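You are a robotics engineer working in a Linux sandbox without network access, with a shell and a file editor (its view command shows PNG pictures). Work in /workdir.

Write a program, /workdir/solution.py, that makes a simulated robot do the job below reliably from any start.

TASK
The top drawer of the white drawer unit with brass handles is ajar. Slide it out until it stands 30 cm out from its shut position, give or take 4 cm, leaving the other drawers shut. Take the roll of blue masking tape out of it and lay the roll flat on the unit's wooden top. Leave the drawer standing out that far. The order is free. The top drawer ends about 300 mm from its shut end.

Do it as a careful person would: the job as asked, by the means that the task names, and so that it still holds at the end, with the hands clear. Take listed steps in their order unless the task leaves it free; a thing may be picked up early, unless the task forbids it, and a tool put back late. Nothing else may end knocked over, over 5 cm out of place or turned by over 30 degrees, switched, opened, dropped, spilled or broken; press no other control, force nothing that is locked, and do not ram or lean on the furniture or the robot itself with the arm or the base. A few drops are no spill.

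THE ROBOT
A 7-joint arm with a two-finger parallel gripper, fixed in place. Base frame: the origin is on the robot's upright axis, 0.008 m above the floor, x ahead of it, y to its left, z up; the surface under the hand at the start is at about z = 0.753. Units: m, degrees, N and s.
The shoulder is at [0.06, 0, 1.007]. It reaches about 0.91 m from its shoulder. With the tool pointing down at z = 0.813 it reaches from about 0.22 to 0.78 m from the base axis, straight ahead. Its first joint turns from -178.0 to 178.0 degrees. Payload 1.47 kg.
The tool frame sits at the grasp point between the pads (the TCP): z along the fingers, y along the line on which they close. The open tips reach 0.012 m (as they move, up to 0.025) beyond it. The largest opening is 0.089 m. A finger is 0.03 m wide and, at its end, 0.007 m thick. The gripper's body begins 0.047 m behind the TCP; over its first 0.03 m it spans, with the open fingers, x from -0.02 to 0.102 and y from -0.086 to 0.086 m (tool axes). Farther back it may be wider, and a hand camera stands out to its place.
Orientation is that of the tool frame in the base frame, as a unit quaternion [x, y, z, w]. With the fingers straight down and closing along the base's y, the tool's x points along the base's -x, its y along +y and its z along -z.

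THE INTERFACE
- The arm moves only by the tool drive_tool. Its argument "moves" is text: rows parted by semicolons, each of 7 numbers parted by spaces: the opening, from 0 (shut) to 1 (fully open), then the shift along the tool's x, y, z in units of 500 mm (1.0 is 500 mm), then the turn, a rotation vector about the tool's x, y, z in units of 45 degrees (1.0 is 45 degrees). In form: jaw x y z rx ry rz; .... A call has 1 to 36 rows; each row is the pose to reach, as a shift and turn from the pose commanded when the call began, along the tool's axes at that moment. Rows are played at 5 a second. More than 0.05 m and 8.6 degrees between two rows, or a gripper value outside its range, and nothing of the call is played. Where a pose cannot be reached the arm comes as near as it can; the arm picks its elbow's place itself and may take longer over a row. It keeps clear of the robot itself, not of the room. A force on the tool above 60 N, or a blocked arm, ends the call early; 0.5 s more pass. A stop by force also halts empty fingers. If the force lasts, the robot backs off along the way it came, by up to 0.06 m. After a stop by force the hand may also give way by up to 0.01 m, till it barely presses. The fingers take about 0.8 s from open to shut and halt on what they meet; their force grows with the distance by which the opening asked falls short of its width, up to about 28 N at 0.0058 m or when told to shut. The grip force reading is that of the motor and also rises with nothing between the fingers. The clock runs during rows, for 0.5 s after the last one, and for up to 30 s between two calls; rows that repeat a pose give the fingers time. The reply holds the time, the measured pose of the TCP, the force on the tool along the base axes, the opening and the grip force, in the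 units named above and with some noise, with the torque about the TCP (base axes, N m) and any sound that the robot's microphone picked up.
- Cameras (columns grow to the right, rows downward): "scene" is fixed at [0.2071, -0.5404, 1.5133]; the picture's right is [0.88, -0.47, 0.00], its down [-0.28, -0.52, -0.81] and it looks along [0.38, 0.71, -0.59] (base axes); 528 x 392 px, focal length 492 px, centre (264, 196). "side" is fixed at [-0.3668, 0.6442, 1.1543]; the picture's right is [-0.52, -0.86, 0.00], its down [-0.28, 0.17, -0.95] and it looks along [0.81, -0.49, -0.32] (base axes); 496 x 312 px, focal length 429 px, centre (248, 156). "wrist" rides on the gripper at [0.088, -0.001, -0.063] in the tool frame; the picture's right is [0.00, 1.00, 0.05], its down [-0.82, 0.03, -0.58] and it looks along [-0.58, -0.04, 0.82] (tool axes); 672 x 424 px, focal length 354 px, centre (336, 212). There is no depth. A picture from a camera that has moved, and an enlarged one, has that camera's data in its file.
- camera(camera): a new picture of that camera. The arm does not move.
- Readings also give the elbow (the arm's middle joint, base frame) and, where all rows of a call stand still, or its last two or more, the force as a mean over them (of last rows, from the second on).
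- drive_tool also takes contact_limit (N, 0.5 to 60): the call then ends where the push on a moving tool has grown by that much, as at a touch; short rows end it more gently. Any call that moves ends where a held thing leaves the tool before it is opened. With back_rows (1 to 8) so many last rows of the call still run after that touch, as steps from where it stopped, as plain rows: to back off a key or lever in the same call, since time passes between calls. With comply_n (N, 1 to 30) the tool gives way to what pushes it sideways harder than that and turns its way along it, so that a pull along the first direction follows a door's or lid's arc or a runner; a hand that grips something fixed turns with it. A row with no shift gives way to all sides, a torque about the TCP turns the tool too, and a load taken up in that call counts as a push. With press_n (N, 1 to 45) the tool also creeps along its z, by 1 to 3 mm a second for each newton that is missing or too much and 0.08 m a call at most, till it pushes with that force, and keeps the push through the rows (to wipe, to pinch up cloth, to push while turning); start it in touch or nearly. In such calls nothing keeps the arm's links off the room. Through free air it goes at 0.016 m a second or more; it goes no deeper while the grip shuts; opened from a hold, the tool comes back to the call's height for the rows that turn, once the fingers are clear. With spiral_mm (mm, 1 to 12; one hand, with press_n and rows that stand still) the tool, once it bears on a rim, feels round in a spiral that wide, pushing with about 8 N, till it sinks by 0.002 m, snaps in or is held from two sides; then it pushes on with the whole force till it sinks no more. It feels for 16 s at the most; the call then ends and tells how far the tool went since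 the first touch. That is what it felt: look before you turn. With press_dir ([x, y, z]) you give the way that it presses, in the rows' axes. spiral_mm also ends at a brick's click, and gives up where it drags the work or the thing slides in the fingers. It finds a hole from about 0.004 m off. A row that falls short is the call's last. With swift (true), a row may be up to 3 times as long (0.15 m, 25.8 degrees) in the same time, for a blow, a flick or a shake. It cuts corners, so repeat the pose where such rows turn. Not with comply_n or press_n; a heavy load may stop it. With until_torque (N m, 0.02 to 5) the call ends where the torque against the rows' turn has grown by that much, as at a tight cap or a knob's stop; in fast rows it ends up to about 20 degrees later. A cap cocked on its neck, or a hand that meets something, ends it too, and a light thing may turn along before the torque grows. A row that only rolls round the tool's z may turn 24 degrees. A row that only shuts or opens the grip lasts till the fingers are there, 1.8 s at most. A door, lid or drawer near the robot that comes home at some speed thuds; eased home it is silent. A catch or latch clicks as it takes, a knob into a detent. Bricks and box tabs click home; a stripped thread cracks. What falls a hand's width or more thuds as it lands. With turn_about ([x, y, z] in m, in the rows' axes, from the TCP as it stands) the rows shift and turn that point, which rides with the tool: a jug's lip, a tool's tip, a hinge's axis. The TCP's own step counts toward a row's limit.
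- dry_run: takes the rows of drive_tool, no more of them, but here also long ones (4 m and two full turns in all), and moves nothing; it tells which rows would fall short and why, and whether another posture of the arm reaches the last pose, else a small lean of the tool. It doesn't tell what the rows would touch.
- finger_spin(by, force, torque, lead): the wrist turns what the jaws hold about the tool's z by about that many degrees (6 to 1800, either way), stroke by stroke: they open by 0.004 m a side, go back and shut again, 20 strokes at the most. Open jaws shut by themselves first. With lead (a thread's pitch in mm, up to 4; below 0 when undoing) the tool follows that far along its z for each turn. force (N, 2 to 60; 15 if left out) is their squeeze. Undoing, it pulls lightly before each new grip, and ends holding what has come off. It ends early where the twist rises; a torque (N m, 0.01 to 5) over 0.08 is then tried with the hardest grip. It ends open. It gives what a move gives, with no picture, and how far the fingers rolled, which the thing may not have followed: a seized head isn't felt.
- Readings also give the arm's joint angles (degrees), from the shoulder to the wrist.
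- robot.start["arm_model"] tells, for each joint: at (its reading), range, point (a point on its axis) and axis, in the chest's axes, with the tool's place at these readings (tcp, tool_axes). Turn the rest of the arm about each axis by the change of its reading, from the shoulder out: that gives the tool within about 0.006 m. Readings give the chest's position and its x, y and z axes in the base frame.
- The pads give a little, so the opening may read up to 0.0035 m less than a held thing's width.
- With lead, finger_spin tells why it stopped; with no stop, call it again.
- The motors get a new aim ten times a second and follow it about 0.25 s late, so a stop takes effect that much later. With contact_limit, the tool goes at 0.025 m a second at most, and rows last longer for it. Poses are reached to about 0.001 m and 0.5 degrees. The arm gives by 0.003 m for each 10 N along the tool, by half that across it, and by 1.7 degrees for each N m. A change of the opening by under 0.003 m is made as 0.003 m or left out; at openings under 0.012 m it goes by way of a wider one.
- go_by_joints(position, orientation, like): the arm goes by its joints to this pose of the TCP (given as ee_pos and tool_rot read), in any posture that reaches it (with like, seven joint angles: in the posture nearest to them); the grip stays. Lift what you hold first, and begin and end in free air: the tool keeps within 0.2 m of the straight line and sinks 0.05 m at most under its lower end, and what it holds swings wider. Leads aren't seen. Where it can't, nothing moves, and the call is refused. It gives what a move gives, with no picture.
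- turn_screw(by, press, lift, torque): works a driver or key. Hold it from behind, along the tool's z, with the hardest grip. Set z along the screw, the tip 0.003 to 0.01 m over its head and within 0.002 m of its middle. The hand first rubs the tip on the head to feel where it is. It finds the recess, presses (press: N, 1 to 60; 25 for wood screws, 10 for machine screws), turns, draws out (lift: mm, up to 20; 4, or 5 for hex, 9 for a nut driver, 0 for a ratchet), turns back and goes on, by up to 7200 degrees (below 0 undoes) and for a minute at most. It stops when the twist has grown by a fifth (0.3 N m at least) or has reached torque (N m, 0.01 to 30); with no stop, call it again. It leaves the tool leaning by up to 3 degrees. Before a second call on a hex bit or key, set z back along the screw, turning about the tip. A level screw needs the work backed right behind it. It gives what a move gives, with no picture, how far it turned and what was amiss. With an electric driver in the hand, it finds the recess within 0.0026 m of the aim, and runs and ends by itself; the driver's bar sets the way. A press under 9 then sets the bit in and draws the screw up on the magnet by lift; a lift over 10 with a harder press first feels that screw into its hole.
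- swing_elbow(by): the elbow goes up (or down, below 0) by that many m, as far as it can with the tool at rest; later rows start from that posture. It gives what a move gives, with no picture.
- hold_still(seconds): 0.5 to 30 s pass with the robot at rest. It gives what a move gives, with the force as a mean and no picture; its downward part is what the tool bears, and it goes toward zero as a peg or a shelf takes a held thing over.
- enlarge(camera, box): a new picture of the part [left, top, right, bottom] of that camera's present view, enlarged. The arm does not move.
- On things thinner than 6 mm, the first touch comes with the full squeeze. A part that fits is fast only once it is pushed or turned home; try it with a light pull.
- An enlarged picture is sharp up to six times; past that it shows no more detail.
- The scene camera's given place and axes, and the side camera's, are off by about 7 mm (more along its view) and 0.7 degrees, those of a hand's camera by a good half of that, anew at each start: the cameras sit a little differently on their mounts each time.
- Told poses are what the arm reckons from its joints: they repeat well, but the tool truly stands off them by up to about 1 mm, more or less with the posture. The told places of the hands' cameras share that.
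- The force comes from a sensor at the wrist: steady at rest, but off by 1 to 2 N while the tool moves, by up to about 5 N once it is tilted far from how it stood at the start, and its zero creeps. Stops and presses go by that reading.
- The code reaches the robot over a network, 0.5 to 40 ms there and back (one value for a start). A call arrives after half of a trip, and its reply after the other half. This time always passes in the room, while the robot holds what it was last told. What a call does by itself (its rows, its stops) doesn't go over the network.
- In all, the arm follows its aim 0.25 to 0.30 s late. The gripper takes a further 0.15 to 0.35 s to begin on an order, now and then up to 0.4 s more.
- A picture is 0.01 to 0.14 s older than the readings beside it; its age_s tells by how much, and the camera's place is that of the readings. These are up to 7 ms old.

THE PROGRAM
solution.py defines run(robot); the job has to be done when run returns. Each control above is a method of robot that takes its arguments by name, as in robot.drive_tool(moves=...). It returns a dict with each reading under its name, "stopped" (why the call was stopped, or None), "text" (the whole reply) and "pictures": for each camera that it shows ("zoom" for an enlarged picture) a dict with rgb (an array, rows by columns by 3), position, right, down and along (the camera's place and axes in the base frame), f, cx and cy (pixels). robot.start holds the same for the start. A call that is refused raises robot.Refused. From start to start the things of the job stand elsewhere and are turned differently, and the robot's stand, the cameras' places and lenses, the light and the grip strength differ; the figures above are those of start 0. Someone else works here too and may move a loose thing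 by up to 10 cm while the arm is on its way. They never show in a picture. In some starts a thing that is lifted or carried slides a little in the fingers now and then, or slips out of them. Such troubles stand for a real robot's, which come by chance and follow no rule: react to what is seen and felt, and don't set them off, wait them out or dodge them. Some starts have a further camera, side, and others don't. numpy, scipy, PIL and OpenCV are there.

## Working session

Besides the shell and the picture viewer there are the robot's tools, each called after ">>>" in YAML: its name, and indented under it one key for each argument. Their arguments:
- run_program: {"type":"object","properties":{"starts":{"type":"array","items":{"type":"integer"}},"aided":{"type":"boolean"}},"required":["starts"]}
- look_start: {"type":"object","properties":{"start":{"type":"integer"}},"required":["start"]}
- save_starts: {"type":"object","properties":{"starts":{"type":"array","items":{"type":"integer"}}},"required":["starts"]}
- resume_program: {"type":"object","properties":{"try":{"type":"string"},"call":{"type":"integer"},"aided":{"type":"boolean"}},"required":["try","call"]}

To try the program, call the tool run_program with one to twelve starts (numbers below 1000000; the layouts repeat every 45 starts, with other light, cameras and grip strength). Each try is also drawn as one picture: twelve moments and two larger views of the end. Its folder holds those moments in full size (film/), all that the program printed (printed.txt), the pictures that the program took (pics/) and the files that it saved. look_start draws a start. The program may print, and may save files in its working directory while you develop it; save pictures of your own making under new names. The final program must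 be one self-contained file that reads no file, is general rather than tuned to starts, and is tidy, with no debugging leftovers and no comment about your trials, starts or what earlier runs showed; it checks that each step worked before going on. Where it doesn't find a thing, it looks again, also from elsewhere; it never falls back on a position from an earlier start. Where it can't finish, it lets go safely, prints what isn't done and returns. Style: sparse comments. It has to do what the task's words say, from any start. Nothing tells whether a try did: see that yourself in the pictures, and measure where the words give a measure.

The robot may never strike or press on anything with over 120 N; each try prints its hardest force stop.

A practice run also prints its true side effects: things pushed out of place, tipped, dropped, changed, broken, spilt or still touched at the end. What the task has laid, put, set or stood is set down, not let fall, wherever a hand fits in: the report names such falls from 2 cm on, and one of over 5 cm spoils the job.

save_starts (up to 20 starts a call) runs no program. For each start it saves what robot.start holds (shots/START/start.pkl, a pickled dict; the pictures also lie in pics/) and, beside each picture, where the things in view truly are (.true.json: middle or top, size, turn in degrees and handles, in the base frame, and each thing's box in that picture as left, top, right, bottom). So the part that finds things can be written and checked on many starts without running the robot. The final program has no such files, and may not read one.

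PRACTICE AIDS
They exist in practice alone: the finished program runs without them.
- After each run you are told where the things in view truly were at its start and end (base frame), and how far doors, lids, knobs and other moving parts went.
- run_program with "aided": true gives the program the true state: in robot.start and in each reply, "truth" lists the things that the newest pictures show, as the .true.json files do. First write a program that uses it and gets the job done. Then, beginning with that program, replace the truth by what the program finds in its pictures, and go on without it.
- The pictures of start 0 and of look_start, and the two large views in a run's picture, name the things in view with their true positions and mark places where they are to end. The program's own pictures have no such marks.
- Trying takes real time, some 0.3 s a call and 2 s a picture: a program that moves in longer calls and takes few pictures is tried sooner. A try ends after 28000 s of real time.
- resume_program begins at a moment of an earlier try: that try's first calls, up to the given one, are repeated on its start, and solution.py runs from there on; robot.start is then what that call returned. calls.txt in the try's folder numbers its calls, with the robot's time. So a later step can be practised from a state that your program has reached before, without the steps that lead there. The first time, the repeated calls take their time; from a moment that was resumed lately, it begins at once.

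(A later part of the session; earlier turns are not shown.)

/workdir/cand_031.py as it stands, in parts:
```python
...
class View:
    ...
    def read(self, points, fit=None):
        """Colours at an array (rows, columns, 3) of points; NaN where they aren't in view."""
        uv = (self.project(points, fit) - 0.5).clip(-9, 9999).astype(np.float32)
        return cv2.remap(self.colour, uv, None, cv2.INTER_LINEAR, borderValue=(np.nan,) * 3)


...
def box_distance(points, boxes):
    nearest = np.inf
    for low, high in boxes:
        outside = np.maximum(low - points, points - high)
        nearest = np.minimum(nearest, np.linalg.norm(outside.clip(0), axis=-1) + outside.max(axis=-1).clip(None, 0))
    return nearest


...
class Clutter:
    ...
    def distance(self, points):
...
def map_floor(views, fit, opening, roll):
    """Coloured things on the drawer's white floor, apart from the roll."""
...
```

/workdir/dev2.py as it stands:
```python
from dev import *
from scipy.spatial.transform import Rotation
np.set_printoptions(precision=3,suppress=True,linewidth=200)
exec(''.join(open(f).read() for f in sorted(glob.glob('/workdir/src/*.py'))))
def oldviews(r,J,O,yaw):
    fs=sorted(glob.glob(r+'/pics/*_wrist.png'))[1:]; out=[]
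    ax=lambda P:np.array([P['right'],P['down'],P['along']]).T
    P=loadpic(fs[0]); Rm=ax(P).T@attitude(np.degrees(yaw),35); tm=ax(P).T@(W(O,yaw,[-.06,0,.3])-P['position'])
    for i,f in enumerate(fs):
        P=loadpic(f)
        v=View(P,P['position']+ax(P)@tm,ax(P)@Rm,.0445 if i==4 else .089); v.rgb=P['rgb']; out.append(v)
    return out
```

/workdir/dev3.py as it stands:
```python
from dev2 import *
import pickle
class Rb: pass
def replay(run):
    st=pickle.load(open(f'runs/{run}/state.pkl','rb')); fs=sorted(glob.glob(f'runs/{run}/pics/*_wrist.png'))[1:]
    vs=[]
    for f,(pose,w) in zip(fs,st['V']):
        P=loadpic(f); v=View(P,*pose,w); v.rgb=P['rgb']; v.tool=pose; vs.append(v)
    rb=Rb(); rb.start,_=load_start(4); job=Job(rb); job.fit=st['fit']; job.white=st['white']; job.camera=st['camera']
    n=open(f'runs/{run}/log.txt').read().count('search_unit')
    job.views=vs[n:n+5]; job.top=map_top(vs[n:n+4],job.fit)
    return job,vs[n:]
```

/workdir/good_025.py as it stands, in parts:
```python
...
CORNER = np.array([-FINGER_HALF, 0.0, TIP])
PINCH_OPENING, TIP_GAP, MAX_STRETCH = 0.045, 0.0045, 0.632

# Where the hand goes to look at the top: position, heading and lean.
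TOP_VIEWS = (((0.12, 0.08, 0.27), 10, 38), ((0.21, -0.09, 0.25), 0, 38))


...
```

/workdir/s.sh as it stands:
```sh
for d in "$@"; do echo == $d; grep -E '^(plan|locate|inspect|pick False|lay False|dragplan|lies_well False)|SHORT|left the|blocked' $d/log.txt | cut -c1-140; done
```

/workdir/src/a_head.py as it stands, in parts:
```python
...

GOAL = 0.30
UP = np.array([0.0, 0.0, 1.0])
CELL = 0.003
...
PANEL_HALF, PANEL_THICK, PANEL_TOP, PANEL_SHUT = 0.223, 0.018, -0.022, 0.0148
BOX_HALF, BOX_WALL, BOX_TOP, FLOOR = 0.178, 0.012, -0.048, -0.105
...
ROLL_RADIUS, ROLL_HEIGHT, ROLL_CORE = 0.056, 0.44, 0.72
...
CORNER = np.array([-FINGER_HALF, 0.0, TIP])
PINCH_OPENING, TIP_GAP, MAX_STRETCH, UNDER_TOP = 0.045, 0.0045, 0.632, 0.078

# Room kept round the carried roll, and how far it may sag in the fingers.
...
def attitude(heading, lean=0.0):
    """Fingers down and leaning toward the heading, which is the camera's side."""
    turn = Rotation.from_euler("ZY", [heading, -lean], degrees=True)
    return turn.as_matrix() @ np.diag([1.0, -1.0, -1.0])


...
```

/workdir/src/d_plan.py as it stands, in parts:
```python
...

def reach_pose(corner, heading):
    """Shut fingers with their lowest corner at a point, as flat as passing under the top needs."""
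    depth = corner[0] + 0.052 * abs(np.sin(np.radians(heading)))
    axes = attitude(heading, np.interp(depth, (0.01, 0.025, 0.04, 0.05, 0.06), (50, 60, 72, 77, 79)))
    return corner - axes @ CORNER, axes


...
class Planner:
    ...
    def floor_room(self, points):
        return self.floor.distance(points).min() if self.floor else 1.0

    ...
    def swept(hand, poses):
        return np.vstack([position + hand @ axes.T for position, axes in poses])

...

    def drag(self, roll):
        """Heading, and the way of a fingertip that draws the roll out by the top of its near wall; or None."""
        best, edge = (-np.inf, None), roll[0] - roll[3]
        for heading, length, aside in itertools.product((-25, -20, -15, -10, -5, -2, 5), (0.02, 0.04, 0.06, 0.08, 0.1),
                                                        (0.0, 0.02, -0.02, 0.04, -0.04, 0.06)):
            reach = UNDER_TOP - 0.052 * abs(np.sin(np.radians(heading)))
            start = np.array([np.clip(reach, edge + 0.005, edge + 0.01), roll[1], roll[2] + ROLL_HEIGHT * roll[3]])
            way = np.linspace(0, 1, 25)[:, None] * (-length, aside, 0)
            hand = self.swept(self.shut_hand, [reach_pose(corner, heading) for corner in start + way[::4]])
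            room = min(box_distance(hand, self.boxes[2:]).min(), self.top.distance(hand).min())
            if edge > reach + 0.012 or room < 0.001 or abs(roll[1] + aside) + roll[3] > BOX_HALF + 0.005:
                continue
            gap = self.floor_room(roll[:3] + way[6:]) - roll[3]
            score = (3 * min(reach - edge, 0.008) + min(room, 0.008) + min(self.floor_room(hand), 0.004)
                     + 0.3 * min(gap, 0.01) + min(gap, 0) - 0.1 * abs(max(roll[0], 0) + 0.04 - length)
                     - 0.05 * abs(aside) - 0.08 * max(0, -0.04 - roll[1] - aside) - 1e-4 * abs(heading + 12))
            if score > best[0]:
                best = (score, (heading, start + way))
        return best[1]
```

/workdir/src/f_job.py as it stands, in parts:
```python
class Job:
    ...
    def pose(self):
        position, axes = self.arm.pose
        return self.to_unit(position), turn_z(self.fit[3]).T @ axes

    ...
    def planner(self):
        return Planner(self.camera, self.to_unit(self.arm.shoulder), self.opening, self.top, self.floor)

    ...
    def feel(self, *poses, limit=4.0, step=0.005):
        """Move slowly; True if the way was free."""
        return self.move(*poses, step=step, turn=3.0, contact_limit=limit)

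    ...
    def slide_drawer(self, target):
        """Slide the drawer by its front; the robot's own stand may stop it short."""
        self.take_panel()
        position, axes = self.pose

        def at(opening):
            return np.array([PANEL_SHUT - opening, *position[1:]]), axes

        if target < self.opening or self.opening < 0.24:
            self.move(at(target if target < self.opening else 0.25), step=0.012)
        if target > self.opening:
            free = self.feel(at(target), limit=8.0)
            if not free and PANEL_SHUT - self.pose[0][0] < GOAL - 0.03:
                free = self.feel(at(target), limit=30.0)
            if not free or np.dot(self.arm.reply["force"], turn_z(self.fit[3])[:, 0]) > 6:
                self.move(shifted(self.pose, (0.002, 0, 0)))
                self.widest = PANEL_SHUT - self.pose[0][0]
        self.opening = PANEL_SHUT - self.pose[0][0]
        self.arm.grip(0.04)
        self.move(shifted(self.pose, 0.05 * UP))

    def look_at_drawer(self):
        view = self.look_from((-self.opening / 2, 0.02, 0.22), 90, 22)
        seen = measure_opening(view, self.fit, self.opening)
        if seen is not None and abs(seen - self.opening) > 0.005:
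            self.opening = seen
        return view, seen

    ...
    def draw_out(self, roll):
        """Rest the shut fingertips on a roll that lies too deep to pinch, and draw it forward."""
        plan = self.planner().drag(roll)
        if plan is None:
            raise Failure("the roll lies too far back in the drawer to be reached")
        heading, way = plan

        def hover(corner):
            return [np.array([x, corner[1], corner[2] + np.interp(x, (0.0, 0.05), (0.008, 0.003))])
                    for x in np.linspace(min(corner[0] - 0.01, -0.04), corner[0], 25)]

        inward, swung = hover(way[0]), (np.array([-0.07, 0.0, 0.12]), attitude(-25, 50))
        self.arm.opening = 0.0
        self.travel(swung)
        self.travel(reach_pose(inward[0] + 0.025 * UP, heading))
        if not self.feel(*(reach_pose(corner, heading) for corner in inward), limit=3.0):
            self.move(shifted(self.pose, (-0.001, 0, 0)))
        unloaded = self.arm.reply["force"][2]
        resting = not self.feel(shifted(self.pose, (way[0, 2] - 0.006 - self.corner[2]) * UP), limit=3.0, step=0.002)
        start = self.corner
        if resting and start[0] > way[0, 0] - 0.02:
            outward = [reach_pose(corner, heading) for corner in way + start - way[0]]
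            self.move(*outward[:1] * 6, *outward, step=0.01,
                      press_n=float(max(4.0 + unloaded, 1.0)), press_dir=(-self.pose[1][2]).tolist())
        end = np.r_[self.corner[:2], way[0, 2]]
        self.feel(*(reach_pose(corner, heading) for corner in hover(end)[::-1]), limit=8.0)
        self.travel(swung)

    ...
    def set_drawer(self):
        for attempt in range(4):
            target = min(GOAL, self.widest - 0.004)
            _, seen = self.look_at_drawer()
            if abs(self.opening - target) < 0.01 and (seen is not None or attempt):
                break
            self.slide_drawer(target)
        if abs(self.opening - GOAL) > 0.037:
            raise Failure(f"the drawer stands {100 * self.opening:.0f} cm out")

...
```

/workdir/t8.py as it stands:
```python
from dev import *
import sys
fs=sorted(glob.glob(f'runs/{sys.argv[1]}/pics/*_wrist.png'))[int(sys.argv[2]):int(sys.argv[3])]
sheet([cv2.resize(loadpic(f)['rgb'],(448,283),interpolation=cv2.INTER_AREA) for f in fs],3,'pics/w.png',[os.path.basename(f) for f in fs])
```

```bash
cd /workdir && export OMP_NUM_THREADS=1 OPENBLAS_NUM_THREADS=1 && python - <<'EOF'
import re
def sub(f,a,b):
    s=open(f).read(); assert s.count(a)==1,(f,a,s.count(a)); open(f,'w').write(s.replace(a,b))
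sub('src/a_head.py','''PINCH_OPENING, TIP_GAP, MAX_STRETCH, UNDER_TOP = 0.045, 0.0045, 0.632, 0.078
''','''PINCH_OPENING, TIP_GAP, MAX_STRETCH = 0.045, 0.0045, 0.632

# How far under the top the shut fingertips get, at the roll's height, for each lean.
UNDER_TOP = {79: 0.078, 76: 0.064, 74: 0.058, 72: 0.053, 70: 0.049}
''')
sub('src/d_plan.py','''def reach_pose(corner, heading):''','''def reach_pose(corner, heading, flattest):''')
sub('src/d_plan.py','''    axes = attitude(heading, np.interp(depth, (0.01, 0.025, 0.04, 0.05, 0.06), (50, 60, 72, 77, 79)))
''','''    axes = attitude(heading, min(np.interp(depth, (0.01, 0.025, 0.04, 0.05, 0.06), (50, 60, 72, 77, 79)), flattest))
''')
s=open('src/d_plan.py').read()
i=s.index('    def drag(self, roll):')
s=s[:i]+'''    def drag(self, roll):
        """Heading and flattest lean, and the way of a fingertip that draws the roll out by its near wall; or None."""
        best, edge = (-np.inf, None), roll[0] - roll[3]
        stances = itertools.product((-25, -20, -15, -10, -5, -2, 5), UNDER_TOP if edge > 0.005 else [max(UNDER_TOP)])
        for (heading, flattest), length, aside in itertools.product(stances, (0.02, 0.04, 0.06, 0.08, 0.1),
                                                                    (0.0, 0.02, -0.02, 0.04, -0.04, 0.06)):
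            reach = UNDER_TOP[flattest] - 0.052 * abs(np.sin(np.radians(heading)))
            if edge > reach + 0.012 or abs(roll[1] + aside) + roll[3] > BOX_HALF + 0.005:
                continue
            start = np.array([np.clip(reach, edge + 0.005, edge + 0.01), roll[1], roll[2] + ROLL_HEIGHT * roll[3]])
            way = np.linspace(0, 1, 25)[:, None] * (-length, aside, 0)
            hand = self.swept(self.shut_hand, [reach_pose(corner, heading, flattest) for corner in start + way[::3]])
            room = min(box_distance(hand, self.boxes[2:]).min(), self.top.distance(hand).min())
            gap = self.floor_room(roll[:3] + way[6:]) - roll[3]
            score = (3 * min(reach - edge, 0.008) + min(room, 0.008) + min(self.floor_room(hand), 0.004)
                     + 0.3 * min(gap, 0.01) + min(gap, 0) - 0.1 * abs(max(roll[0], 0) + 0.04 - length)
                     - 0.05 * abs(aside) - 0.08 * max(0, -0.04 - roll[1] - aside) - 1e-4 * abs(heading + 12))
            if room > 0.001 and score > best[0]:
                best = (score, ((heading, flattest), start + way))
        return best[1]


'''
open('src/d_plan.py','w').write(s)
f='src/f_job.py'
sub(f,'        heading, way = plan\n','        stance, way = plan\n')
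sub(f,'reach_pose(inward[0] + 0.025 * UP, heading)','reach_pose(inward[0] + 0.025 * UP, *stance)')
sub(f,'reach_pose(corner, heading) for corner in inward','reach_pose(corner, *stance) for corner in inward')
sub(f,'reach_pose(corner, heading) for corner in way +','reach_pose(corner, *stance) for corner in way +')
sub(f,'reach_pose(corner, heading) for corner in hover','reach_pose(corner, *stance) for corner in hover')
sub(f,'''            if not free and PANEL_SHUT - self.pose[0][0] < GOAL - 0.03:
''','''            if not free and PANEL_SHUT - self.pose[0][0] < min(GOAL - 0.03, self.widest - 0.005):
''')
sub(f,'''        for attempt in range(4):
            target = min(GOAL, self.widest - 0.004)
            _, seen = self.look_at_drawer()
            if abs(self.opening - target) < 0.01 and (seen is not None or attempt):
                break
            self.slide_drawer(target)
        if abs(self.opening - GOAL) > 0.037:
''','''        """Bring the drawer to the goal; one that stops well short of it is drawn up to its stop by feel."""
        for attempt in range(4):
            target, cramped = min(GOAL, self.widest - 0.004), self.widest < GOAL - 0.02
            _, seen = self.look_at_drawer()
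            if abs(self.opening - target) < 0.01 and (attempt or not (seen is None or cramped)):
                break
            self.slide_drawer(GOAL if cramped else target)
        if abs(self.opening - GOAL) > TOLERANCE:
''')
sub('src/a_head.py','GOAL = 0.30\n','GOAL, TOLERANCE = 0.30, 0.04\n')
EOF
tail -c 200 cand_031.py >/dev/null; diff <(cat src/*.py) cand_031.py | grep -c '^[<>]'
cat > t32.py <<'EOF'
from dev3 import *
import time
np.set_printoptions(precision=3,suppress=True,linewidth=200)
job,vs=replay('032_start32'); job.opening=.263
roll=np.array([0.104,0.023,-0.105,0.057])
job.floor=map_floor(vs[5:7],job.fit,job.opening,roll)
for op in (.263,.285,.313):
  job.opening=op; P=job.planner()
  for x in (0,.03,.06,.08,.095,.104,.112,.12,.13,.14):
    t=time.time(); r=P.drag(np.r_[x,roll[1:]]); print(op,x,r and (r[0],r[1][0],r[1][-1]),'%.1fs'%(time.time()-t))
EOF
python t32.py
```

```text
51
0.263 0 ((-10, 79), array([-0.047,  0.023, -0.08 ]), array([-0.087,  0.023, -0.08 ])) 1.0s
0.263 0.03 ((-10, 79), array([-0.017,  0.023, -0.08 ]), array([-0.077,  0.023, -0.08 ])) 1.0s
0.263 0.06 ((-10, 79), array([ 0.013,  0.023, -0.08 ]), array([-0.087,  0.023, -0.08 ])) 1.0s
0.263 0.08 ((-10, 70), array([ 0.033,  0.023, -0.08 ]), array([-0.067,  0.023, -0.08 ])) 4.8s
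0.263 0.095 ((-2, 70), array([ 0.047,  0.023, -0.08 ]), array([-0.053,  0.023, -0.08 ])) 5.0s
0.263 0.104 ((-2, 72), array([ 0.052,  0.023, -0.08 ]), array([-0.048,  0.023, -0.08 ])) 4.5s
0.263 0.112 ((-2, 72), array([ 0.06 ,  0.023, -0.08 ]), array([-0.04 ,  0.023, -0.08 ])) 3.5s
0.263 0.12 ((-2, 72), array([ 0.068,  0.023, -0.08 ]), array([-0.032,  0.023, -0.08 ])) 2.1s
0.263 0.13 None 0.9s
0.263 0.14 None 0.5s
0.285 0 ((-10, 79), array([-0.047,  0.023, -0.08 ]), array([-0.087,  0.023, -0.08 ])) 1.1s
0.285 0.03 ((-10, 79), array([-0.017,  0.023, -0.08 ]), array([-0.077,  0.023, -0.08 ])) 1.0s
0.285 0.06 ((-10, 79), array([ 0.013,  0.023, -0.08 ]), array([-0.087,  0.023, -0.08 ])) 1.0s
0.285 0.08 ((-10, 72), array([ 0.033,  0.023, -0.08 ]), array([-0.067,  0.023, -0.08 ])) 4.9s
0.285 0.095 ((-5, 72), array([ 0.048,  0.023, -0.08 ]), array([-0.052,  0.023, -0.08 ])) 5.1s
0.285 0.104 ((-2, 74), array([ 0.056,  0.023, -0.08 ]), array([-0.044,  0.023, -0.08 ])) 4.5s
0.285 0.112 ((-2, 74), array([ 0.06 ,  0.023, -0.08 ]), array([-0.04 ,  0.023, -0.08 ])) 3.5s
0.285 0.12 ((-2, 76), array([ 0.068,  0.023, -0.08 ]), array([-0.032,  0.023, -0.08 ])) 2.1s
0.285 0.13 ((-2, 79), array([ 0.078,  0.023, -0.08 ]), array([ 0.058,  0.023, -0.08 ])) 0.8s
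0.285 0.14 ((-2, 79), array([ 0.088,  0.023, -0.08 ]), array([ 0.068,  0.023, -0.08 ])) 0.4s
0.313 0 ((-10, 79), array([-0.047,  0.023, -0.08 ]), array([-0.087,  0.023, -0.08 ])) 1.0s
0.313 0.03 ((-10, 79), array([-0.017,  0.023, -0.08 ]), array([-0.077,  0.023, -0.08 ])) 1.0s
0.313 0.06 ((-10, 79), array([ 0.013,  0.023, -0.08 ]), array([-0.087,  0.023, -0.08 ])) 1.0s
0.313 0.08 ((-10, 79), array([ 0.033,  0.023, -0.08 ]), array([-0.067,  0.023, -0.08 ])) 4.8s
0.313 0.095 ((-10, 79), array([ 0.048,  0.023, -0.08 ]), array([-0.052,  0.023, -0.08 ])) 4.9s
0.313 0.104 ((-10, 79), array([ 0.057,  0.023, -0.08 ]), array([-0.043,  0.023, -0.08 ])) 4.5s
0.313 0.112 ((-10, 79), array([ 0.065,  0.023, -0.08 ]), array([-0.035,  0.023, -0.08 ])) 3.4s
0.313 0.12 ((-5, 79), array([ 0.073,  0.023, -0.08 ]), array([-0.027,  0.023, -0.08 ])) 2.0s
0.313 0.13 ((-2, 79), array([ 0.078,  0.023, -0.08 ]), array([-0.022,  0.023, -0.08 ])) 0.8s
0.313 0.14 ((-2, 79), array([ 0.088,  0.023, -0.08 ]), array([-0.012,  0.023, -0.08 ])) 0.4s
```

```bash
cd /workdir && export OMP_NUM_THREADS=1 OPENBLAS_NUM_THREADS=1 && python - <<'EOF'
s=open('src/d_plan.py').read()
i=s.index('    def drag(self, roll):')
s=s[:i]+'''    def reach_room(self, corners, stance):
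        """The room that the reaching hand has from the drawer and the things on the top, and from those in it."""
        hand = self.swept(self.shut_hand, [reach_pose(corner, *stance) for corner in corners])
        return min(box_distance(hand, self.boxes[2:]).min(), self.top.distance(hand).min()), self.floor_room(hand)

    def drag(self, roll):
        """Heading and flattest lean, and the way of a fingertip that draws the roll out by its near wall; or None."""
        best, edge = (-np.inf, None), roll[0] - roll[3]
        for stance in itertools.product((-25, -20, -15, -10, -5, -2, 5), UNDER_TOP if edge > 0 else [max(UNDER_TOP)]):
            reach = UNDER_TOP[stance[1]] - 0.052 * abs(np.sin(np.radians(stance[0])))
            start = np.array([np.clip(reach, edge + 0.005, edge + 0.01), roll[1], roll[2] + ROLL_HEIGHT * roll[3]])
            entry, _ = self.reach_room(np.linspace(start - (0.06, 0, 0), start, 16) + 0.003 * UP, stance)
            for length, aside in itertools.product((0.02, 0.04, 0.06, 0.08, 0.1), (0, 0.02, -0.02, 0.04, -0.04, 0.06)):
                if edge > reach + 0.012 or entry < 0.001 or abs(roll[1] + aside) + roll[3] > BOX_HALF + 0.005:
                    continue
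                way = np.linspace(0, 1, 25)[:, None] * (-length, aside, 0)
                room, loose = self.reach_room(start + way[::3], stance)
                gap = self.floor_room(roll[:3] + way[6:]) - roll[3]
                score = (3 * min(reach - edge, 0.008) + min(room, entry, 0.008) + min(loose, 0.004)
                         + 0.3 * min(gap, 0.01) + min(gap, 0) - 0.1 * abs(max(roll[0], 0) + 0.04 - length)
                         - 0.05 * abs(aside) - 0.08 * max(0, -0.04 - roll[1] - aside) - 1e-4 * abs(stance[0] + 12))
                if room > 0.001 and score > best[0]:
                    best = (score, (stance, start + way))
        return best[1]


'''
open('src/d_plan.py','w').write(s)
EOF
python t32.py && cat src/*.py trace.py > solution.py
```

```text
0.263 0 ((-10, 79), array([-0.047,  0.023, -0.08 ]), array([-0.087,  0.023, -0.08 ])) 0.9s
0.263 0.03 ((-10, 79), array([-0.017,  0.023, -0.08 ]), array([-0.077,  0.023, -0.08 ])) 0.9s
0.263 0.06 ((-10, 79), array([ 0.013,  0.023, -0.08 ]), array([-0.087,  0.023, -0.08 ])) 4.5s
0.263 0.08 ((-10, 70), array([ 0.033,  0.023, -0.08 ]), array([-0.067,  0.023, -0.08 ])) 3.5s
0.263 0.095 ((-2, 70), array([ 0.047,  0.023, -0.08 ]), array([-0.053,  0.023, -0.08 ])) 2.0s
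0.263 0.104 ((-2, 72), array([ 0.052,  0.023, -0.08 ]), array([-0.048,  0.023, -0.08 ])) 1.6s
0.263 0.112 ((-2, 72), array([ 0.06 ,  0.023, -0.08 ]), array([-0.04 ,  0.023, -0.08 ])) 1.1s
0.263 0.12 ((-2, 72), array([ 0.068,  0.023, -0.08 ]), array([-0.032,  0.023, -0.08 ])) 0.4s
0.263 0.13 None 0.3s
0.263 0.14 None 0.2s
0.285 0 ((-10, 79), array([-0.047,  0.023, -0.08 ]), array([-0.087,  0.023, -0.08 ])) 0.9s
0.285 0.03 ((-10, 79), array([-0.017,  0.023, -0.08 ]), array([-0.077,  0.023, -0.08 ])) 0.9s
0.285 0.06 ((-10, 79), array([ 0.013,  0.023, -0.08 ]), array([-0.087,  0.023, -0.08 ])) 4.5s
0.285 0.08 ((-10, 72), array([ 0.033,  0.023, -0.08 ]), array([-0.067,  0.023, -0.08 ])) 4.0s
0.285 0.095 ((-5, 72), array([ 0.048,  0.023, -0.08 ]), array([-0.052,  0.023, -0.08 ])) 2.8s
0.285 0.104 ((-2, 74), array([ 0.056,  0.023, -0.08 ]), array([-0.044,  0.023, -0.08 ])) 2.4s
0.285 0.112 ((-2, 74), array([ 0.06 ,  0.023, -0.08 ]), array([-0.04 ,  0.023, -0.08 ])) 1.7s
0.285 0.12 ((-2, 74), array([ 0.068,  0.023, -0.08 ]), array([-0.032,  0.023, -0.08 ])) 0.7s
0.285 0.13 None 0.3s
0.285 0.14 None 0.2s
0.313 0 ((-10, 79), array([-0.047,  0.023, -0.08 ]), array([-0.087,  0.023, -0.08 ])) 0.9s
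0.313 0.03 ((-10, 79), array([-0.017,  0.023, -0.08 ]), array([-0.077,  0.023, -0.08 ])) 0.9s
0.313 0.06 ((-10, 79), array([ 0.013,  0.023, -0.08 ]), array([-0.087,  0.023, -0.08 ])) 4.5s
0.313 0.08 ((-10, 79), array([ 0.033,  0.023, -0.08 ]), array([-0.067,  0.023, -0.08 ])) 4.5s
0.313 0.095 ((-10, 79), array([ 0.048,  0.023, -0.08 ]), array([-0.052,  0.023, -0.08 ])) 4.5s
0.313 0.104 ((-10, 79), array([ 0.057,  0.023, -0.08 ]), array([-0.043,  0.023, -0.08 ])) 4.1s
0.313 0.112 ((-10, 79), array([ 0.065,  0.023, -0.08 ]), array([-0.035,  0.023, -0.08 ])) 3.3s
0.313 0.12 ((-5, 79), array([ 0.073,  0.023, -0.08 ]), array([-0.027,  0.023, -0.08 ])) 2.1s
0.313 0.13 ((-2, 79), array([ 0.078,  0.023, -0.08 ]), array([-0.022,  0.023, -0.08 ])) 1.0s
0.313 0.14 ((-2, 79), array([ 0.088,  0.023, -0.08 ]), array([-0.012,  0.023, -0.08 ])) 0.6s
```

>>> run_program:
  starts: [32,77,122]

```text
start 32: the program ran to its end; ended at 228 s after 105 calls; force stops 0; side effects: none; picture: runs/033_start32/film.png
truly, at the start (base frame, m): top drawer middle [0.604, -0.274, 0.682], slid to 0.06 (shut 0.0, open 0.475); top of the drawer unit top [0.698, -0.368, 0.775], turned -135.0 degrees; weighing cup middle [0.632, -0.144, 0.8], turned -171.0 degrees; model grit tub lid middle [0.727, -0.244, 0.83], turned -94.0 degrees; model grit tub middle [0.73, -0.244, 0.803], turned -94.0 degrees
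truly, at the end (base frame, m): top drawer middle [0.46, -0.129, 0.682], slid to 0.2638 (shut 0.0, open 0.475); masking tape middle [0.787, -0.355, 0.788], turned -57.0 degrees; top of the drawer unit top [0.698, -0.368, 0.775], turned -135.0 degrees; weighing cup middle [0.632, -0.144, 0.8], turned -171.0 degrees; clothes peg's jaw middle [0.36, -0.18, 0.68], turned to -0.0 degrees (shut 0.0, open 14.0); clothes peg's jaw middle [0.381, -0.2, 0.68], turned to -0.0 degrees (shut 0.0, open 14.0); clothes peg middle [0.364, -0.175, 0.673], turned -130.0 degrees; clothes peg middle [0.385, -0.196, 0.673], turned -139.0 degrees; clothes peg's jaw middle [0.403, -0.222, 0.68], turned to -0.0 degrees (shut 0.0, open 14.0); pencil middle [0.591, -0.048, 0.673], turned -45.0 degrees; clothes peg middle [0.406, -0.217, 0.673], turned -127.0 degrees; ruler middle [0.612, -0.126, 0.671], turned -45.0 degrees; kitchen scale tare button middle [0.454, -0.381, 0.794], slid to -0.0 (shut 0.0, open 0.002); model grit tub lid middle [0.727, -0.244, 0.83], turned -94.0 degrees; kitchen scale middle [0.556, -0.38, 0.784], turned -122.0 degrees; model grit tub middle [0.73, -0.244, 0.803], turned -94.0 degrees
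truly, parts that move: top drawer slides from 0 (shut) to 475 (open) mm: 60 at the start, 59.4 to 266.1 on the way, 263.8 at the end; kitchen scale tare button slides from 0 (shut) to 2 (open) mm: -0 at the start, -0 to -0 on the way, -0 at the end; dial turns from 0 (shut) to 355 (open) degrees: 0 at the start, 0 to 0 on the way, 0 at the end; curing box lid turns from 0 (shut) to 105 (open) degrees: -0 at the start, -0 to -0 on the way, -0 at the end; turntable platter turns from 0 (shut) to 360 (open) degrees: 0 at the start, 0 to 0 on the way, 0 at the end; clothes peg's jaw turns from 0 (shut) to 14 (open) degrees: -0 at the start, -0 to -0 on the way, -0 at the end; clothes peg's jaw turns from 0 (shut) to 14 (open) degrees: -0 at the start, -0 to -0 on the way, -0 at the end; clothes peg's jaw turns from 0 (shut) to 14 (open) degrees: -0 at the start, -0 to -0 on the way, -0 at the end
Done: the roll lies on the top and the drawer stands 26 cm out.

start 77: the program ran to its end; ended at 212 s after 99 calls; force stops 0; side effects: none; picture: runs/033_start77/film.png
truly, at the start (base frame, m): top drawer middle [0.604, -0.274, 0.682], slid to 0.06 (shut 0.0, open 0.475); top of the drawer unit top [0.698, -0.368, 0.775], turned -135.0 degrees; kitchen scale tare button middle [0.454, -0.381, 0.794], slid to -0.0 (shut 0.0, open 0.002); weighing cup middle [0.632, -0.144, 0.8], turned -171.0 degrees; kitchen scale middle [0.556, -0.38, 0.784], turned -122.0 degrees; model grit tub lid middle [0.727, -0.244, 0.83], turned -94.0 degrees; model grit tub middle [0.73, -0.244, 0.803], turned -94.0 degrees; turntable switch middle [0.232, -0.489, 0.776], turned to -7.0 degrees (shut -7.0, open 7.0); turntable platter middle [0.308, -0.565, 0.792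], turned to 0.0 degrees (shut 0.0, open 360.0)
truly, at the end (base frame, m): top drawer middle [0.459, -0.128, 0.682], slid to 0.2656 (shut 0.0, open 0.475); masking tape middle [0.793, -0.361, 0.788], turned -70.0 degrees; top of the drawer unit top [0.698, -0.368, 0.775], turned -135.0 degrees; weighing cup middle [0.632, -0.144, 0.8], turned -171.0 degrees; clothes peg's jaw middle [0.359, -0.179, 0.68], turned to -0.0 degrees (shut 0.0, open 14.0); clothes peg's jaw middle [0.38, -0.199, 0.68], turned to -0.0 degrees (shut 0.0, open 14.0); clothes peg middle [0.363, -0.174, 0.673], turned -130.0 degrees; clothes peg's jaw middle [0.402, -0.221, 0.68], turned to -0.0 degrees (shut 0.0, open 14.0); pencil middle [0.59, -0.047, 0.673], turned -45.0 degrees; kitchen scale tare button middle [0.454, -0.381, 0.794], slid to -0.0 (shut 0.0, open 0.002); ruler middle [0.611, -0.125, 0.671], turned -45.0 degrees; model grit tub lid middle [0.727, -0.244, 0.83], turned -94.0 degrees; kitchen scale middle [0.556, -0.38, 0.784], turned -122.0 degrees; model grit tub middle [0.73, -0.244, 0.803], turned -94.0 degrees
truly, parts that move: top drawer slides from 0 (shut) to 475 (open) mm: 60 at the start, 59.2 to 266.1 on the way, 265.6 at the end; kitchen scale tare button slides from 0 (shut) to 2 (open) mm: -0 at the start, -0 to -0 on the way, -0 at the end; turntable switch turns from -7 (shut) to 7 (open) degrees: -7 at the start, -7 to -7 on the way, -7 at the end; turntable platter turns from 0 (shut) to 360 (open) degrees: 0 at the start, 0 to 0 on the way, 0 at the end; dial turns from 0 (shut) to 355 (open) degrees: 0 at the start, 0 to 0 on the way, 0 at the end; curing box lid turns from 0 (shut) to 105 (open) degrees: -0 at the start, -0 to -0 on the way, -0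 at the end; second drawer slides from 0 (shut) to 475 (open) mm: 0 at the start, 0 to 0 on the way, 0 at the end; clothes peg's jaw turns from 0 (shut) to 14 (open) degrees: -0 at the start, -0 to -0 on the way, -0 at the end
Done: the roll lies on the top and the drawer stands 27 cm out.

start 122: the program ran to its end; ended at 224 s after 106 calls; force stops 0; side effects: none; picture: runs/033_start122/film.png
truly, at the start (base frame, m): top drawer middle [0.604, -0.274, 0.682], slid to 0.06 (shut 0.0, open 0.475); top of the drawer unit top [0.698, -0.368, 0.775], turned -135.0 degrees; weighing cup middle [0.632, -0.144, 0.8], turned -171.0 degrees
truly, at the end (base frame, m): top drawer middle [0.46, -0.129, 0.682], slid to 0.2639 (shut 0.0, open 0.475); masking tape middle [0.782, -0.359, 0.788], turned -86.0 degrees; top of the drawer unit top [0.698, -0.368, 0.775], turned -135.0 degrees; weighing cup middle [0.632, -0.144, 0.8], turned -171.0 degrees; clothes peg's jaw middle [0.36, -0.18, 0.68], turned to -0.0 degrees (shut 0.0, open 14.0); clothes peg's jaw middle [0.381, -0.2, 0.68], turned to -0.0 degrees (shut 0.0, open 14.0); clothes peg middle [0.364, -0.175, 0.673], turned -130.0 degrees; clothes peg middle [0.386, -0.196, 0.673], turned -139.0 degrees; clothes peg's jaw middle [0.403, -0.223, 0.68], turned to -0.0 degrees (shut 0.0, open 14.0); pencil middle [0.591, -0.048, 0.673], turned -45.0 degrees; kitchen scale tare button middle [0.454, -0.381, 0.794], slid to -0.0 (shut 0.0, open 0.002); ruler middle [0.612, -0.126, 0.671], turned -45.0 degrees; model grit tub lid middle [0.727, -0.244, 0.83], turned -94.0 degrees; kitchen scale middle [0.556, -0.38, 0.784], turned -122.0 degrees; model grit tub middle [0.73, -0.244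, 0.803], turned -94.0 degrees
truly, parts that move: top drawer slides from 0 (shut) to 475 (open) mm: 60 at the start, 58.1 to 266.1 on the way, 263.9 at the end; kitchen scale tare button slides from 0 (shut) to 2 (open) mm: -0 at the start, -0 to -0 on the way, -0 at the end; dial turns from 0 (shut) to 355 (open) degrees: 0 at the start, 0 to 0 on the way, 0 at the end; curing box lid turns from 0 (shut) to 105 (open) degrees: -0 at the start, -0 to -0 on the way, -0 at the end; turntable platter turns from 0 (shut) to 360 (open) degrees: 0 at the start, 0 to 0 on the way, 0 at the end; clothes peg's jaw turns from 0 (shut) to 14 (open) degrees: -0 at the start, -0 to -0 on the way, -0 at the end; clothes peg's jaw turns from 0 (shut) to 14 (open) degrees: -0 at the start, -0 to -0 on the way, -0 at the end; clothes peg's jaw turns from 0 (shut) to 14 (open) degrees: -0 at the start, -0 to -0 on the way, -0 at the end
Done: the roll lies on the top and the drawer stands 26 cm out.
```

```bash
cd /workdir && sh s.sh runs/033_*; grep -h -A9 dragplan runs/033_start32/log.txt | cut -c1-170 | head -30
```

```text
== runs/033_start122
locate_roll [ 0.091  0.029 -0.105  0.056] opening 0.267 
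plan None 0.4s
dragplan ((-5, 70), array([ 0.044,  0.029, -0.08 ]), array([-0.056,  0.029, -0.08 ]))
locate_roll [ 0.018  0.031 -0.105  0.058] opening 0.267 
plan None 0.8s
dragplan ((-10, 79), array([-0.03 ,  0.031, -0.08 ]), array([-0.09 ,  0.011, -0.08 ]))
locate_roll [-0.041  0.013 -0.105  0.058] opening 0.267 
plan ((-50, 20), (-15, 20), array([0.34 , 0.066, 0.   , 0.058]), 'h 0.055') 1.8s
inspect_top [0.344 0.067 0.001 0.058] opening 0.267 
== runs/033_start32
locate_roll [ 0.106  0.022 -0.105  0.057] opening 0.262 
plan None 0.4s
dragplan ((-2, 72), array([ 0.054,  0.022, -0.08 ]), array([-0.046,  0.022, -0.08 ]))
locate_roll [ 0.005  0.022 -0.105  0.057] opening 0.262 
plan None 1.4s
dragplan ((-25, 79), array([-0.042,  0.022, -0.08 ]), array([-0.082,  0.002, -0.08 ]))
locate_roll [-0.032  0.003 -0.105  0.057] opening 0.262 
plan ((-50, 35), (15, 35), array([0.346, 0.066, 0.   , 0.057]), 'h 0.055') 1.5s
inspect_top [0.344 0.072 0.001 0.058] opening 0.262 
== runs/033_start77
locate_roll [ 0.093  0.028 -0.105  0.056] opening 0.267 
plan None 0.4s
dragplan ((-2, 70), array([ 0.047,  0.028, -0.08 ]), array([-0.053,  0.008, -0.08 ]))
locate_roll [ 0.035  0.017 -0.105  0.057] opening 0.267 
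plan None 0.4s
dragplan ((-10, 79), array([-0.013,  0.017, -0.08 ]), array([-0.093,  0.017, -0.08 ]))
locate_roll [-0.044  0.017 -0.105  0.057] opening 0.267 
plan ((-50, 35), (0, 35), array([0.352, 0.072, 0.   , 0.057]), 'h 0.035') 1.4s
inspect_top [0.353 0.073 0.001 0.058] opening 0.267 
dragplan ((-2, 72), array([ 0.054,  0.022, -0.08 ]), array([-0.046,  0.022, -0.08 ]))
    72.8 [-0.069 -0.     0.119] miss 1 [-74 -58  86 157  22  22  63] F [0.1, 0.1, 0.1] w 0.0   
    77.4 [-0.049  0.022 -0.019] miss 1 [ -39   18   34  149 -123   47  155] F [0.0, 0.1, 0.1] w 0.0   
    84.6 [ 0.035  0.022 -0.055] miss 0 [ -32   42   25  139 -142   80  165] F [-0.2, -0.1, -0.2] w 0.0 3.0  
    86.0 [ 0.035  0.023 -0.058] miss 6 [ -31   43   25  139 -142   81  165] F [-0.1, 0.1, 0.4] w 0.0 3.0 in row 4: the force on the tool changed by as much a 
    92.8 [-0.056  0.023 -0.053] miss 0 [ -38   26   34  148 -128   54  159] F [0.2, 0.1, -0.5] w 0.0   
    98.6 [-0.065  0.022 -0.044] miss 0 [ -38   23   35  150 -125   53  159] F [-0.1, 0.2, -0.2] w 0.0 8.0  
    101.2 [-0.07   0.001  0.12 ] miss 1 [-36 -14  39 152 -65  43 125] F [0.0, 0.0, 0.0] w 0.0   
draw_out None opening 0.262 
    105.5 [-0.13  0.02  0.22] miss 1 [ 39 -49 -48 145 -21  58 -38] F [0.0, -0.2, -0.2] w 0.0   
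--
dragplan ((-25, 79), array([-0.042,  0.022, -0.08 ]), array([-0.082,  0.002, -0.08 ]))
    124.2 [-0.07   0.     0.119] miss 1 [-72 -45  77 157 -14  21  89] F [-0.3, 0.0, -0.3] w 0.0   
    127.6 [-0.06   0.027 -0.02 ] miss 1 [-38  27  44 142 -96  64 154] F [0.3, -0.1, 0.0] w 0.0   
    134.0 [-0.051  0.026 -0.044] miss 1 [ -36   32   41  139 -100   66  156] F [-0.1, -0.1, -0.4] w 0.0 3.0  
    136.0 [-0.05   0.027 -0.053] miss 5 [ -35   34   40  138 -101   66  157] F [-0.2, 0.0, 0.3] w 0.0 3.0 in row 7: the force on the tool changed by as much a 
    142.8 [-0.09   0.006 -0.053] miss 0 [ -35   30   41  146 -100   66  162] F [0.3, -0.4, 2.9] w 0.0   
    148.6 [-0.1    0.006 -0.046] miss 1 [-35  28  43 147 -98  65 162] F [-0.1, -0.1, -0.1] w 0.0 8.0  
    150.6 [-0.07 -0.    0.12] miss 0 [-40 -15  43 152 -64  42 124] F [-0.1, 0.2, -0.4] w 0.0   
draw_out None opening 0.262 
    155.0 [-0.132  0.021  0.22 ] miss 1 [ 38 -48 -47 145 -20  57 -39] F [0.1, -0.3, -0.3] w 0.0   
```

```bash
cd /workdir && for s in 77 122; do grep -h "^feel_height\|^slide_drawer" runs/033_start$s/log.txt; grep -h -B3 -A8 dragplan runs/033_start$s/log.txt | cut -c1-170 | head -13; tail -22 runs/033_start$s/log.txt | cut -c1-170; done; grep -h "^feel_height" runs/033_start32/log.txt; python t8.py 033_start77 8 20
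```

```text
feel_height None opening 0.059 [ 0.494 -0.164  0.776 -0.792  0.    -0.     0.    -0.002 -0.002 -0.003  0.059]
slide_drawer None opening 0.267 
slide_drawer None opening 0.267 
 find_roll (array([ 0.093,  0.028, -0.104,  0.056]), 0.91)
locate_roll [ 0.093  0.028 -0.105  0.056] opening 0.267 
plan None 0.4s
dragplan ((-2, 70), array([ 0.047,  0.028, -0.08 ]), array([-0.053,  0.008, -0.08 ]))
    63.6 [-0.07  -0.     0.119] miss 1 [-72 -42  75 157 -20  21  93] F [-0.5, 0.4, 0.3] w 0.0   
    67.5 [-0.049  0.029 -0.02 ] miss 1 [ -42   20   38  148 -123   49  154] F [-0.1, 0.6, 0.4] w 0.0   
    73.9 [ 0.028  0.029 -0.054] miss 0 [ -35   41   29  140 -142   78  163] F [-0.3, 0.3, 0.1] w 0.0 3.0  
    75.4 [ 0.028  0.029 -0.058] miss 5 [ -35   42   28  139 -142   79  163] F [-0.3, 0.3, 0.6] w 0.0 3.0 in row 5: the force on the tool changed by as much a 
    82.2 [-0.067  0.008 -0.065] miss 12 [ -41   28   35  151 -131   57  161] F [-0.3, 0.2, 0.2] w 0.0   
    88.5 [-0.076  0.008 -0.044] miss 1 [ -42   22   38  153 -128   54  160] F [-0.1, 0.3, -0.1] w 0.0 8.0  
    91.1 [-0.07  -0.001  0.12 ] miss 1 [-42 -16  44 152 -63  41 123] F [-0.4, 0.8, 0.3] w 0.0   
draw_out None opening 0.267 
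--
  pic 14
    187.2 [0.239 0.14  0.201] miss 1 [-50  40  45  85 -65  39  58] F [0.1, 0.3, -0.1] w 0.0395   
  pic 15
 find_roll (array([0.353, 0.073, 0.001, 0.058]), 0.89)
inspect_top [0.353 0.073 0.001 0.058] opening 0.267 
lies_well True opening 0.267 
    191.9 [-0.133  0.02   0.219] miss 1 [-129   62  125  144  -38   66  -25] F [0.2, -0.1, 0.0] w 0.0395   
  pic 16
 seen opening 0.26289864019992515
    197.4 [-0.252  0.059  0.019] miss 1 [-135   13  143  162  -16   30  -22] F [0.0, -0.2, 0.1] w 0.0703   
    198.4 [-0.251  0.06   0.02 ] miss 1 [-136   14  143  162  -16   30  -23] F [0.2, 0.4, 0.2] w 0.0703   
    200.7 [-0.252  0.06  -0.015] miss 0 [-130    4  139  163   -8   20  -28] F [0.4, 0.4, 0.2] w 0.0703 5.0  
    202.7 [-0.252  0.06  -0.015] miss 0 [-130    4  139  163   -8   20  -28] F [-1.0, 1.6, 0.3] w 0.0178   
    203.7 [-0.253  0.06  -0.015] miss 32 [-130    4  139  163   -9   20  -27] F [-0.2, 0.5, 1.2] w 0.0178 8.0 in row 3: the force on the tool changed by as much a 
    204.5 [-0.252  0.06  -0.015] miss 1 [-130    4  139  163   -9   20  -28] F [-2.3, 2.9, 1.5] w 0.0178   
    206.5 [-0.252  0.06  -0.015] miss 0 [-130    4  138  163   -9   20  -28] F [0.3, 0.4, 0.2] w 0.0395   
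    207.5 [-0.25   0.06   0.035] miss 2 [-134   18  141  161  -21   34  -19] F [0.2, 0.4, 0.1] w 0.0395   
slide_drawer None opening 0.267 
    209.8 [-0.133  0.021  0.219] miss 2 [-143   48  133  145  -20   58  -40] F [0.0, 0.3, 0.0] w 0.0395   
  pic 17
 seen opening 0.26310931713703556
set_drawer None opening 0.267 
feel_height None opening 0.059 [ 0.493 -0.164  0.775 -0.789  0.002 -0.001 -0.005  0.002  0.001 -0.005  0.059]
slide_drawer None opening 0.267 
slide_drawer None opening 0.265 
 find_roll (array([ 0.091,  0.029, -0.105,  0.056]), 0.89)
locate_roll [ 0.091  0.029 -0.105  0.056] opening 0.267 
plan None 0.4s
dragplan ((-5, 70), array([ 0.044,  0.029, -0.08 ]), array([-0.056,  0.029, -0.08 ]))
    73.4 [-0.07   0.     0.119] miss 1 [-75 -59  87 157  25  22  61] F [-0.2, -0.9, -0.3] w 0.0   
    77.9 [-0.05  0.03 -0.02] miss 0 [ -45   21   42  148 -119   52  153] F [0.0, -1.2, 0.5] w 0.0   
    84.2 [ 0.027  0.031 -0.054] miss 1 [ -35   43   31  138 -138   81  162] F [-0.5, -1.4, 0.8] w 0.0 3.0  
    85.7 [ 0.027  0.031 -0.058] miss 6 [ -35   44   30  138 -138   81  162] F [-0.2, -1.5, 1.2] w 0.0 3.0 in row 5: the force on the tool changed by as much a 
    92.5 [-0.065  0.03  -0.056] miss 3 [ -42   30   40  148 -124   59  157] F [-0.2, -1.3, 0.4] w 0.0   
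    98.4 [-0.075  0.031 -0.045] miss 1 [ -42   26   42  150 -121   58  158] F [-0.2, -1.1, 0.4] w 0.0 8.0  
    100.8 [-0.07   0.001  0.121] miss 1 [-42 -16  44 152 -64  41 123] F [-0.2, -0.8, -0.3] w 0.0   
draw_out None opening 0.267 
--
  pic 16
    199.6 [0.24 0.14 0.2 ] miss 0 [-37  34  25  87 -50  31  52] F [0.0, -1.0, 0.7] w 0.0396   
  pic 17
 find_roll (array([0.344, 0.067, 0.001, 0.058]), 0.89)
inspect_top [0.344 0.067 0.001 0.058] opening 0.267 
lies_well True opening 0.267 
    204.4 [-0.134  0.02   0.219] miss 2 [-143   49  133  146  -21   57  -39] F [0.1, -0.2, 0.9] w 0.0396   
  pic 18
 seen opening 0.264051005439463
    209.5 [-0.252  0.059  0.019] miss 1 [-132   14  139  162  -19   30  -20] F [-0.4, -0.2, 0.2] w 0.0704   
    210.4 [-0.252  0.06   0.019] miss 1 [-132   14  139  162  -19   30  -20] F [0.0, -0.1, 0.1] w 0.0704   
    212.8 [-0.252  0.06  -0.015] miss 0 [-125    4  133  163   -8   20  -28] F [0.0, -0.2, 0.1] w 0.0704 5.0  
    214.7 [-0.252  0.059 -0.015] miss 0 [-125    4  133  163   -8   20  -28] F [0.3, -0.8, 0.1] w 0.018   
    215.8 [-0.252  0.059 -0.015] miss 33 [-124    4  133  163  -10   20  -27] F [-0.9, -1.1, 1.7] w 0.018 8.0 in row 2: the force on the tool changed by as much a 
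    216.5 [-0.25   0.059 -0.015] miss 0 [-124    4  133  163   -9   20  -28] F [-2.0, -1.1, 1.7] w 0.018   
    218.1 [-0.25   0.06  -0.015] miss 0 [-124    4  133  163   -8   20  -28] F [-0.1, -0.1, 0.1] w 0.0396   
    219.0 [-0.25   0.059  0.035] miss 0 [-131   19  138  161  -22   35  -18] F [0.0, -0.1, 0.2] w 0.0396   
slide_drawer None opening 0.265 
    221.2 [-0.131  0.02   0.219] miss 2 [-140   50  131  145  -24   59  -37] F [0.2, -0.4, 1.1] w 0.0396   
  pic 19
 seen opening 0.2617899683838174
set_drawer None opening 0.265 
feel_height None opening 0.059 [ 0.494 -0.159  0.776 -0.789  0.001 -0.001 -0.004 -0.     0.003  0.001  0.059]
```

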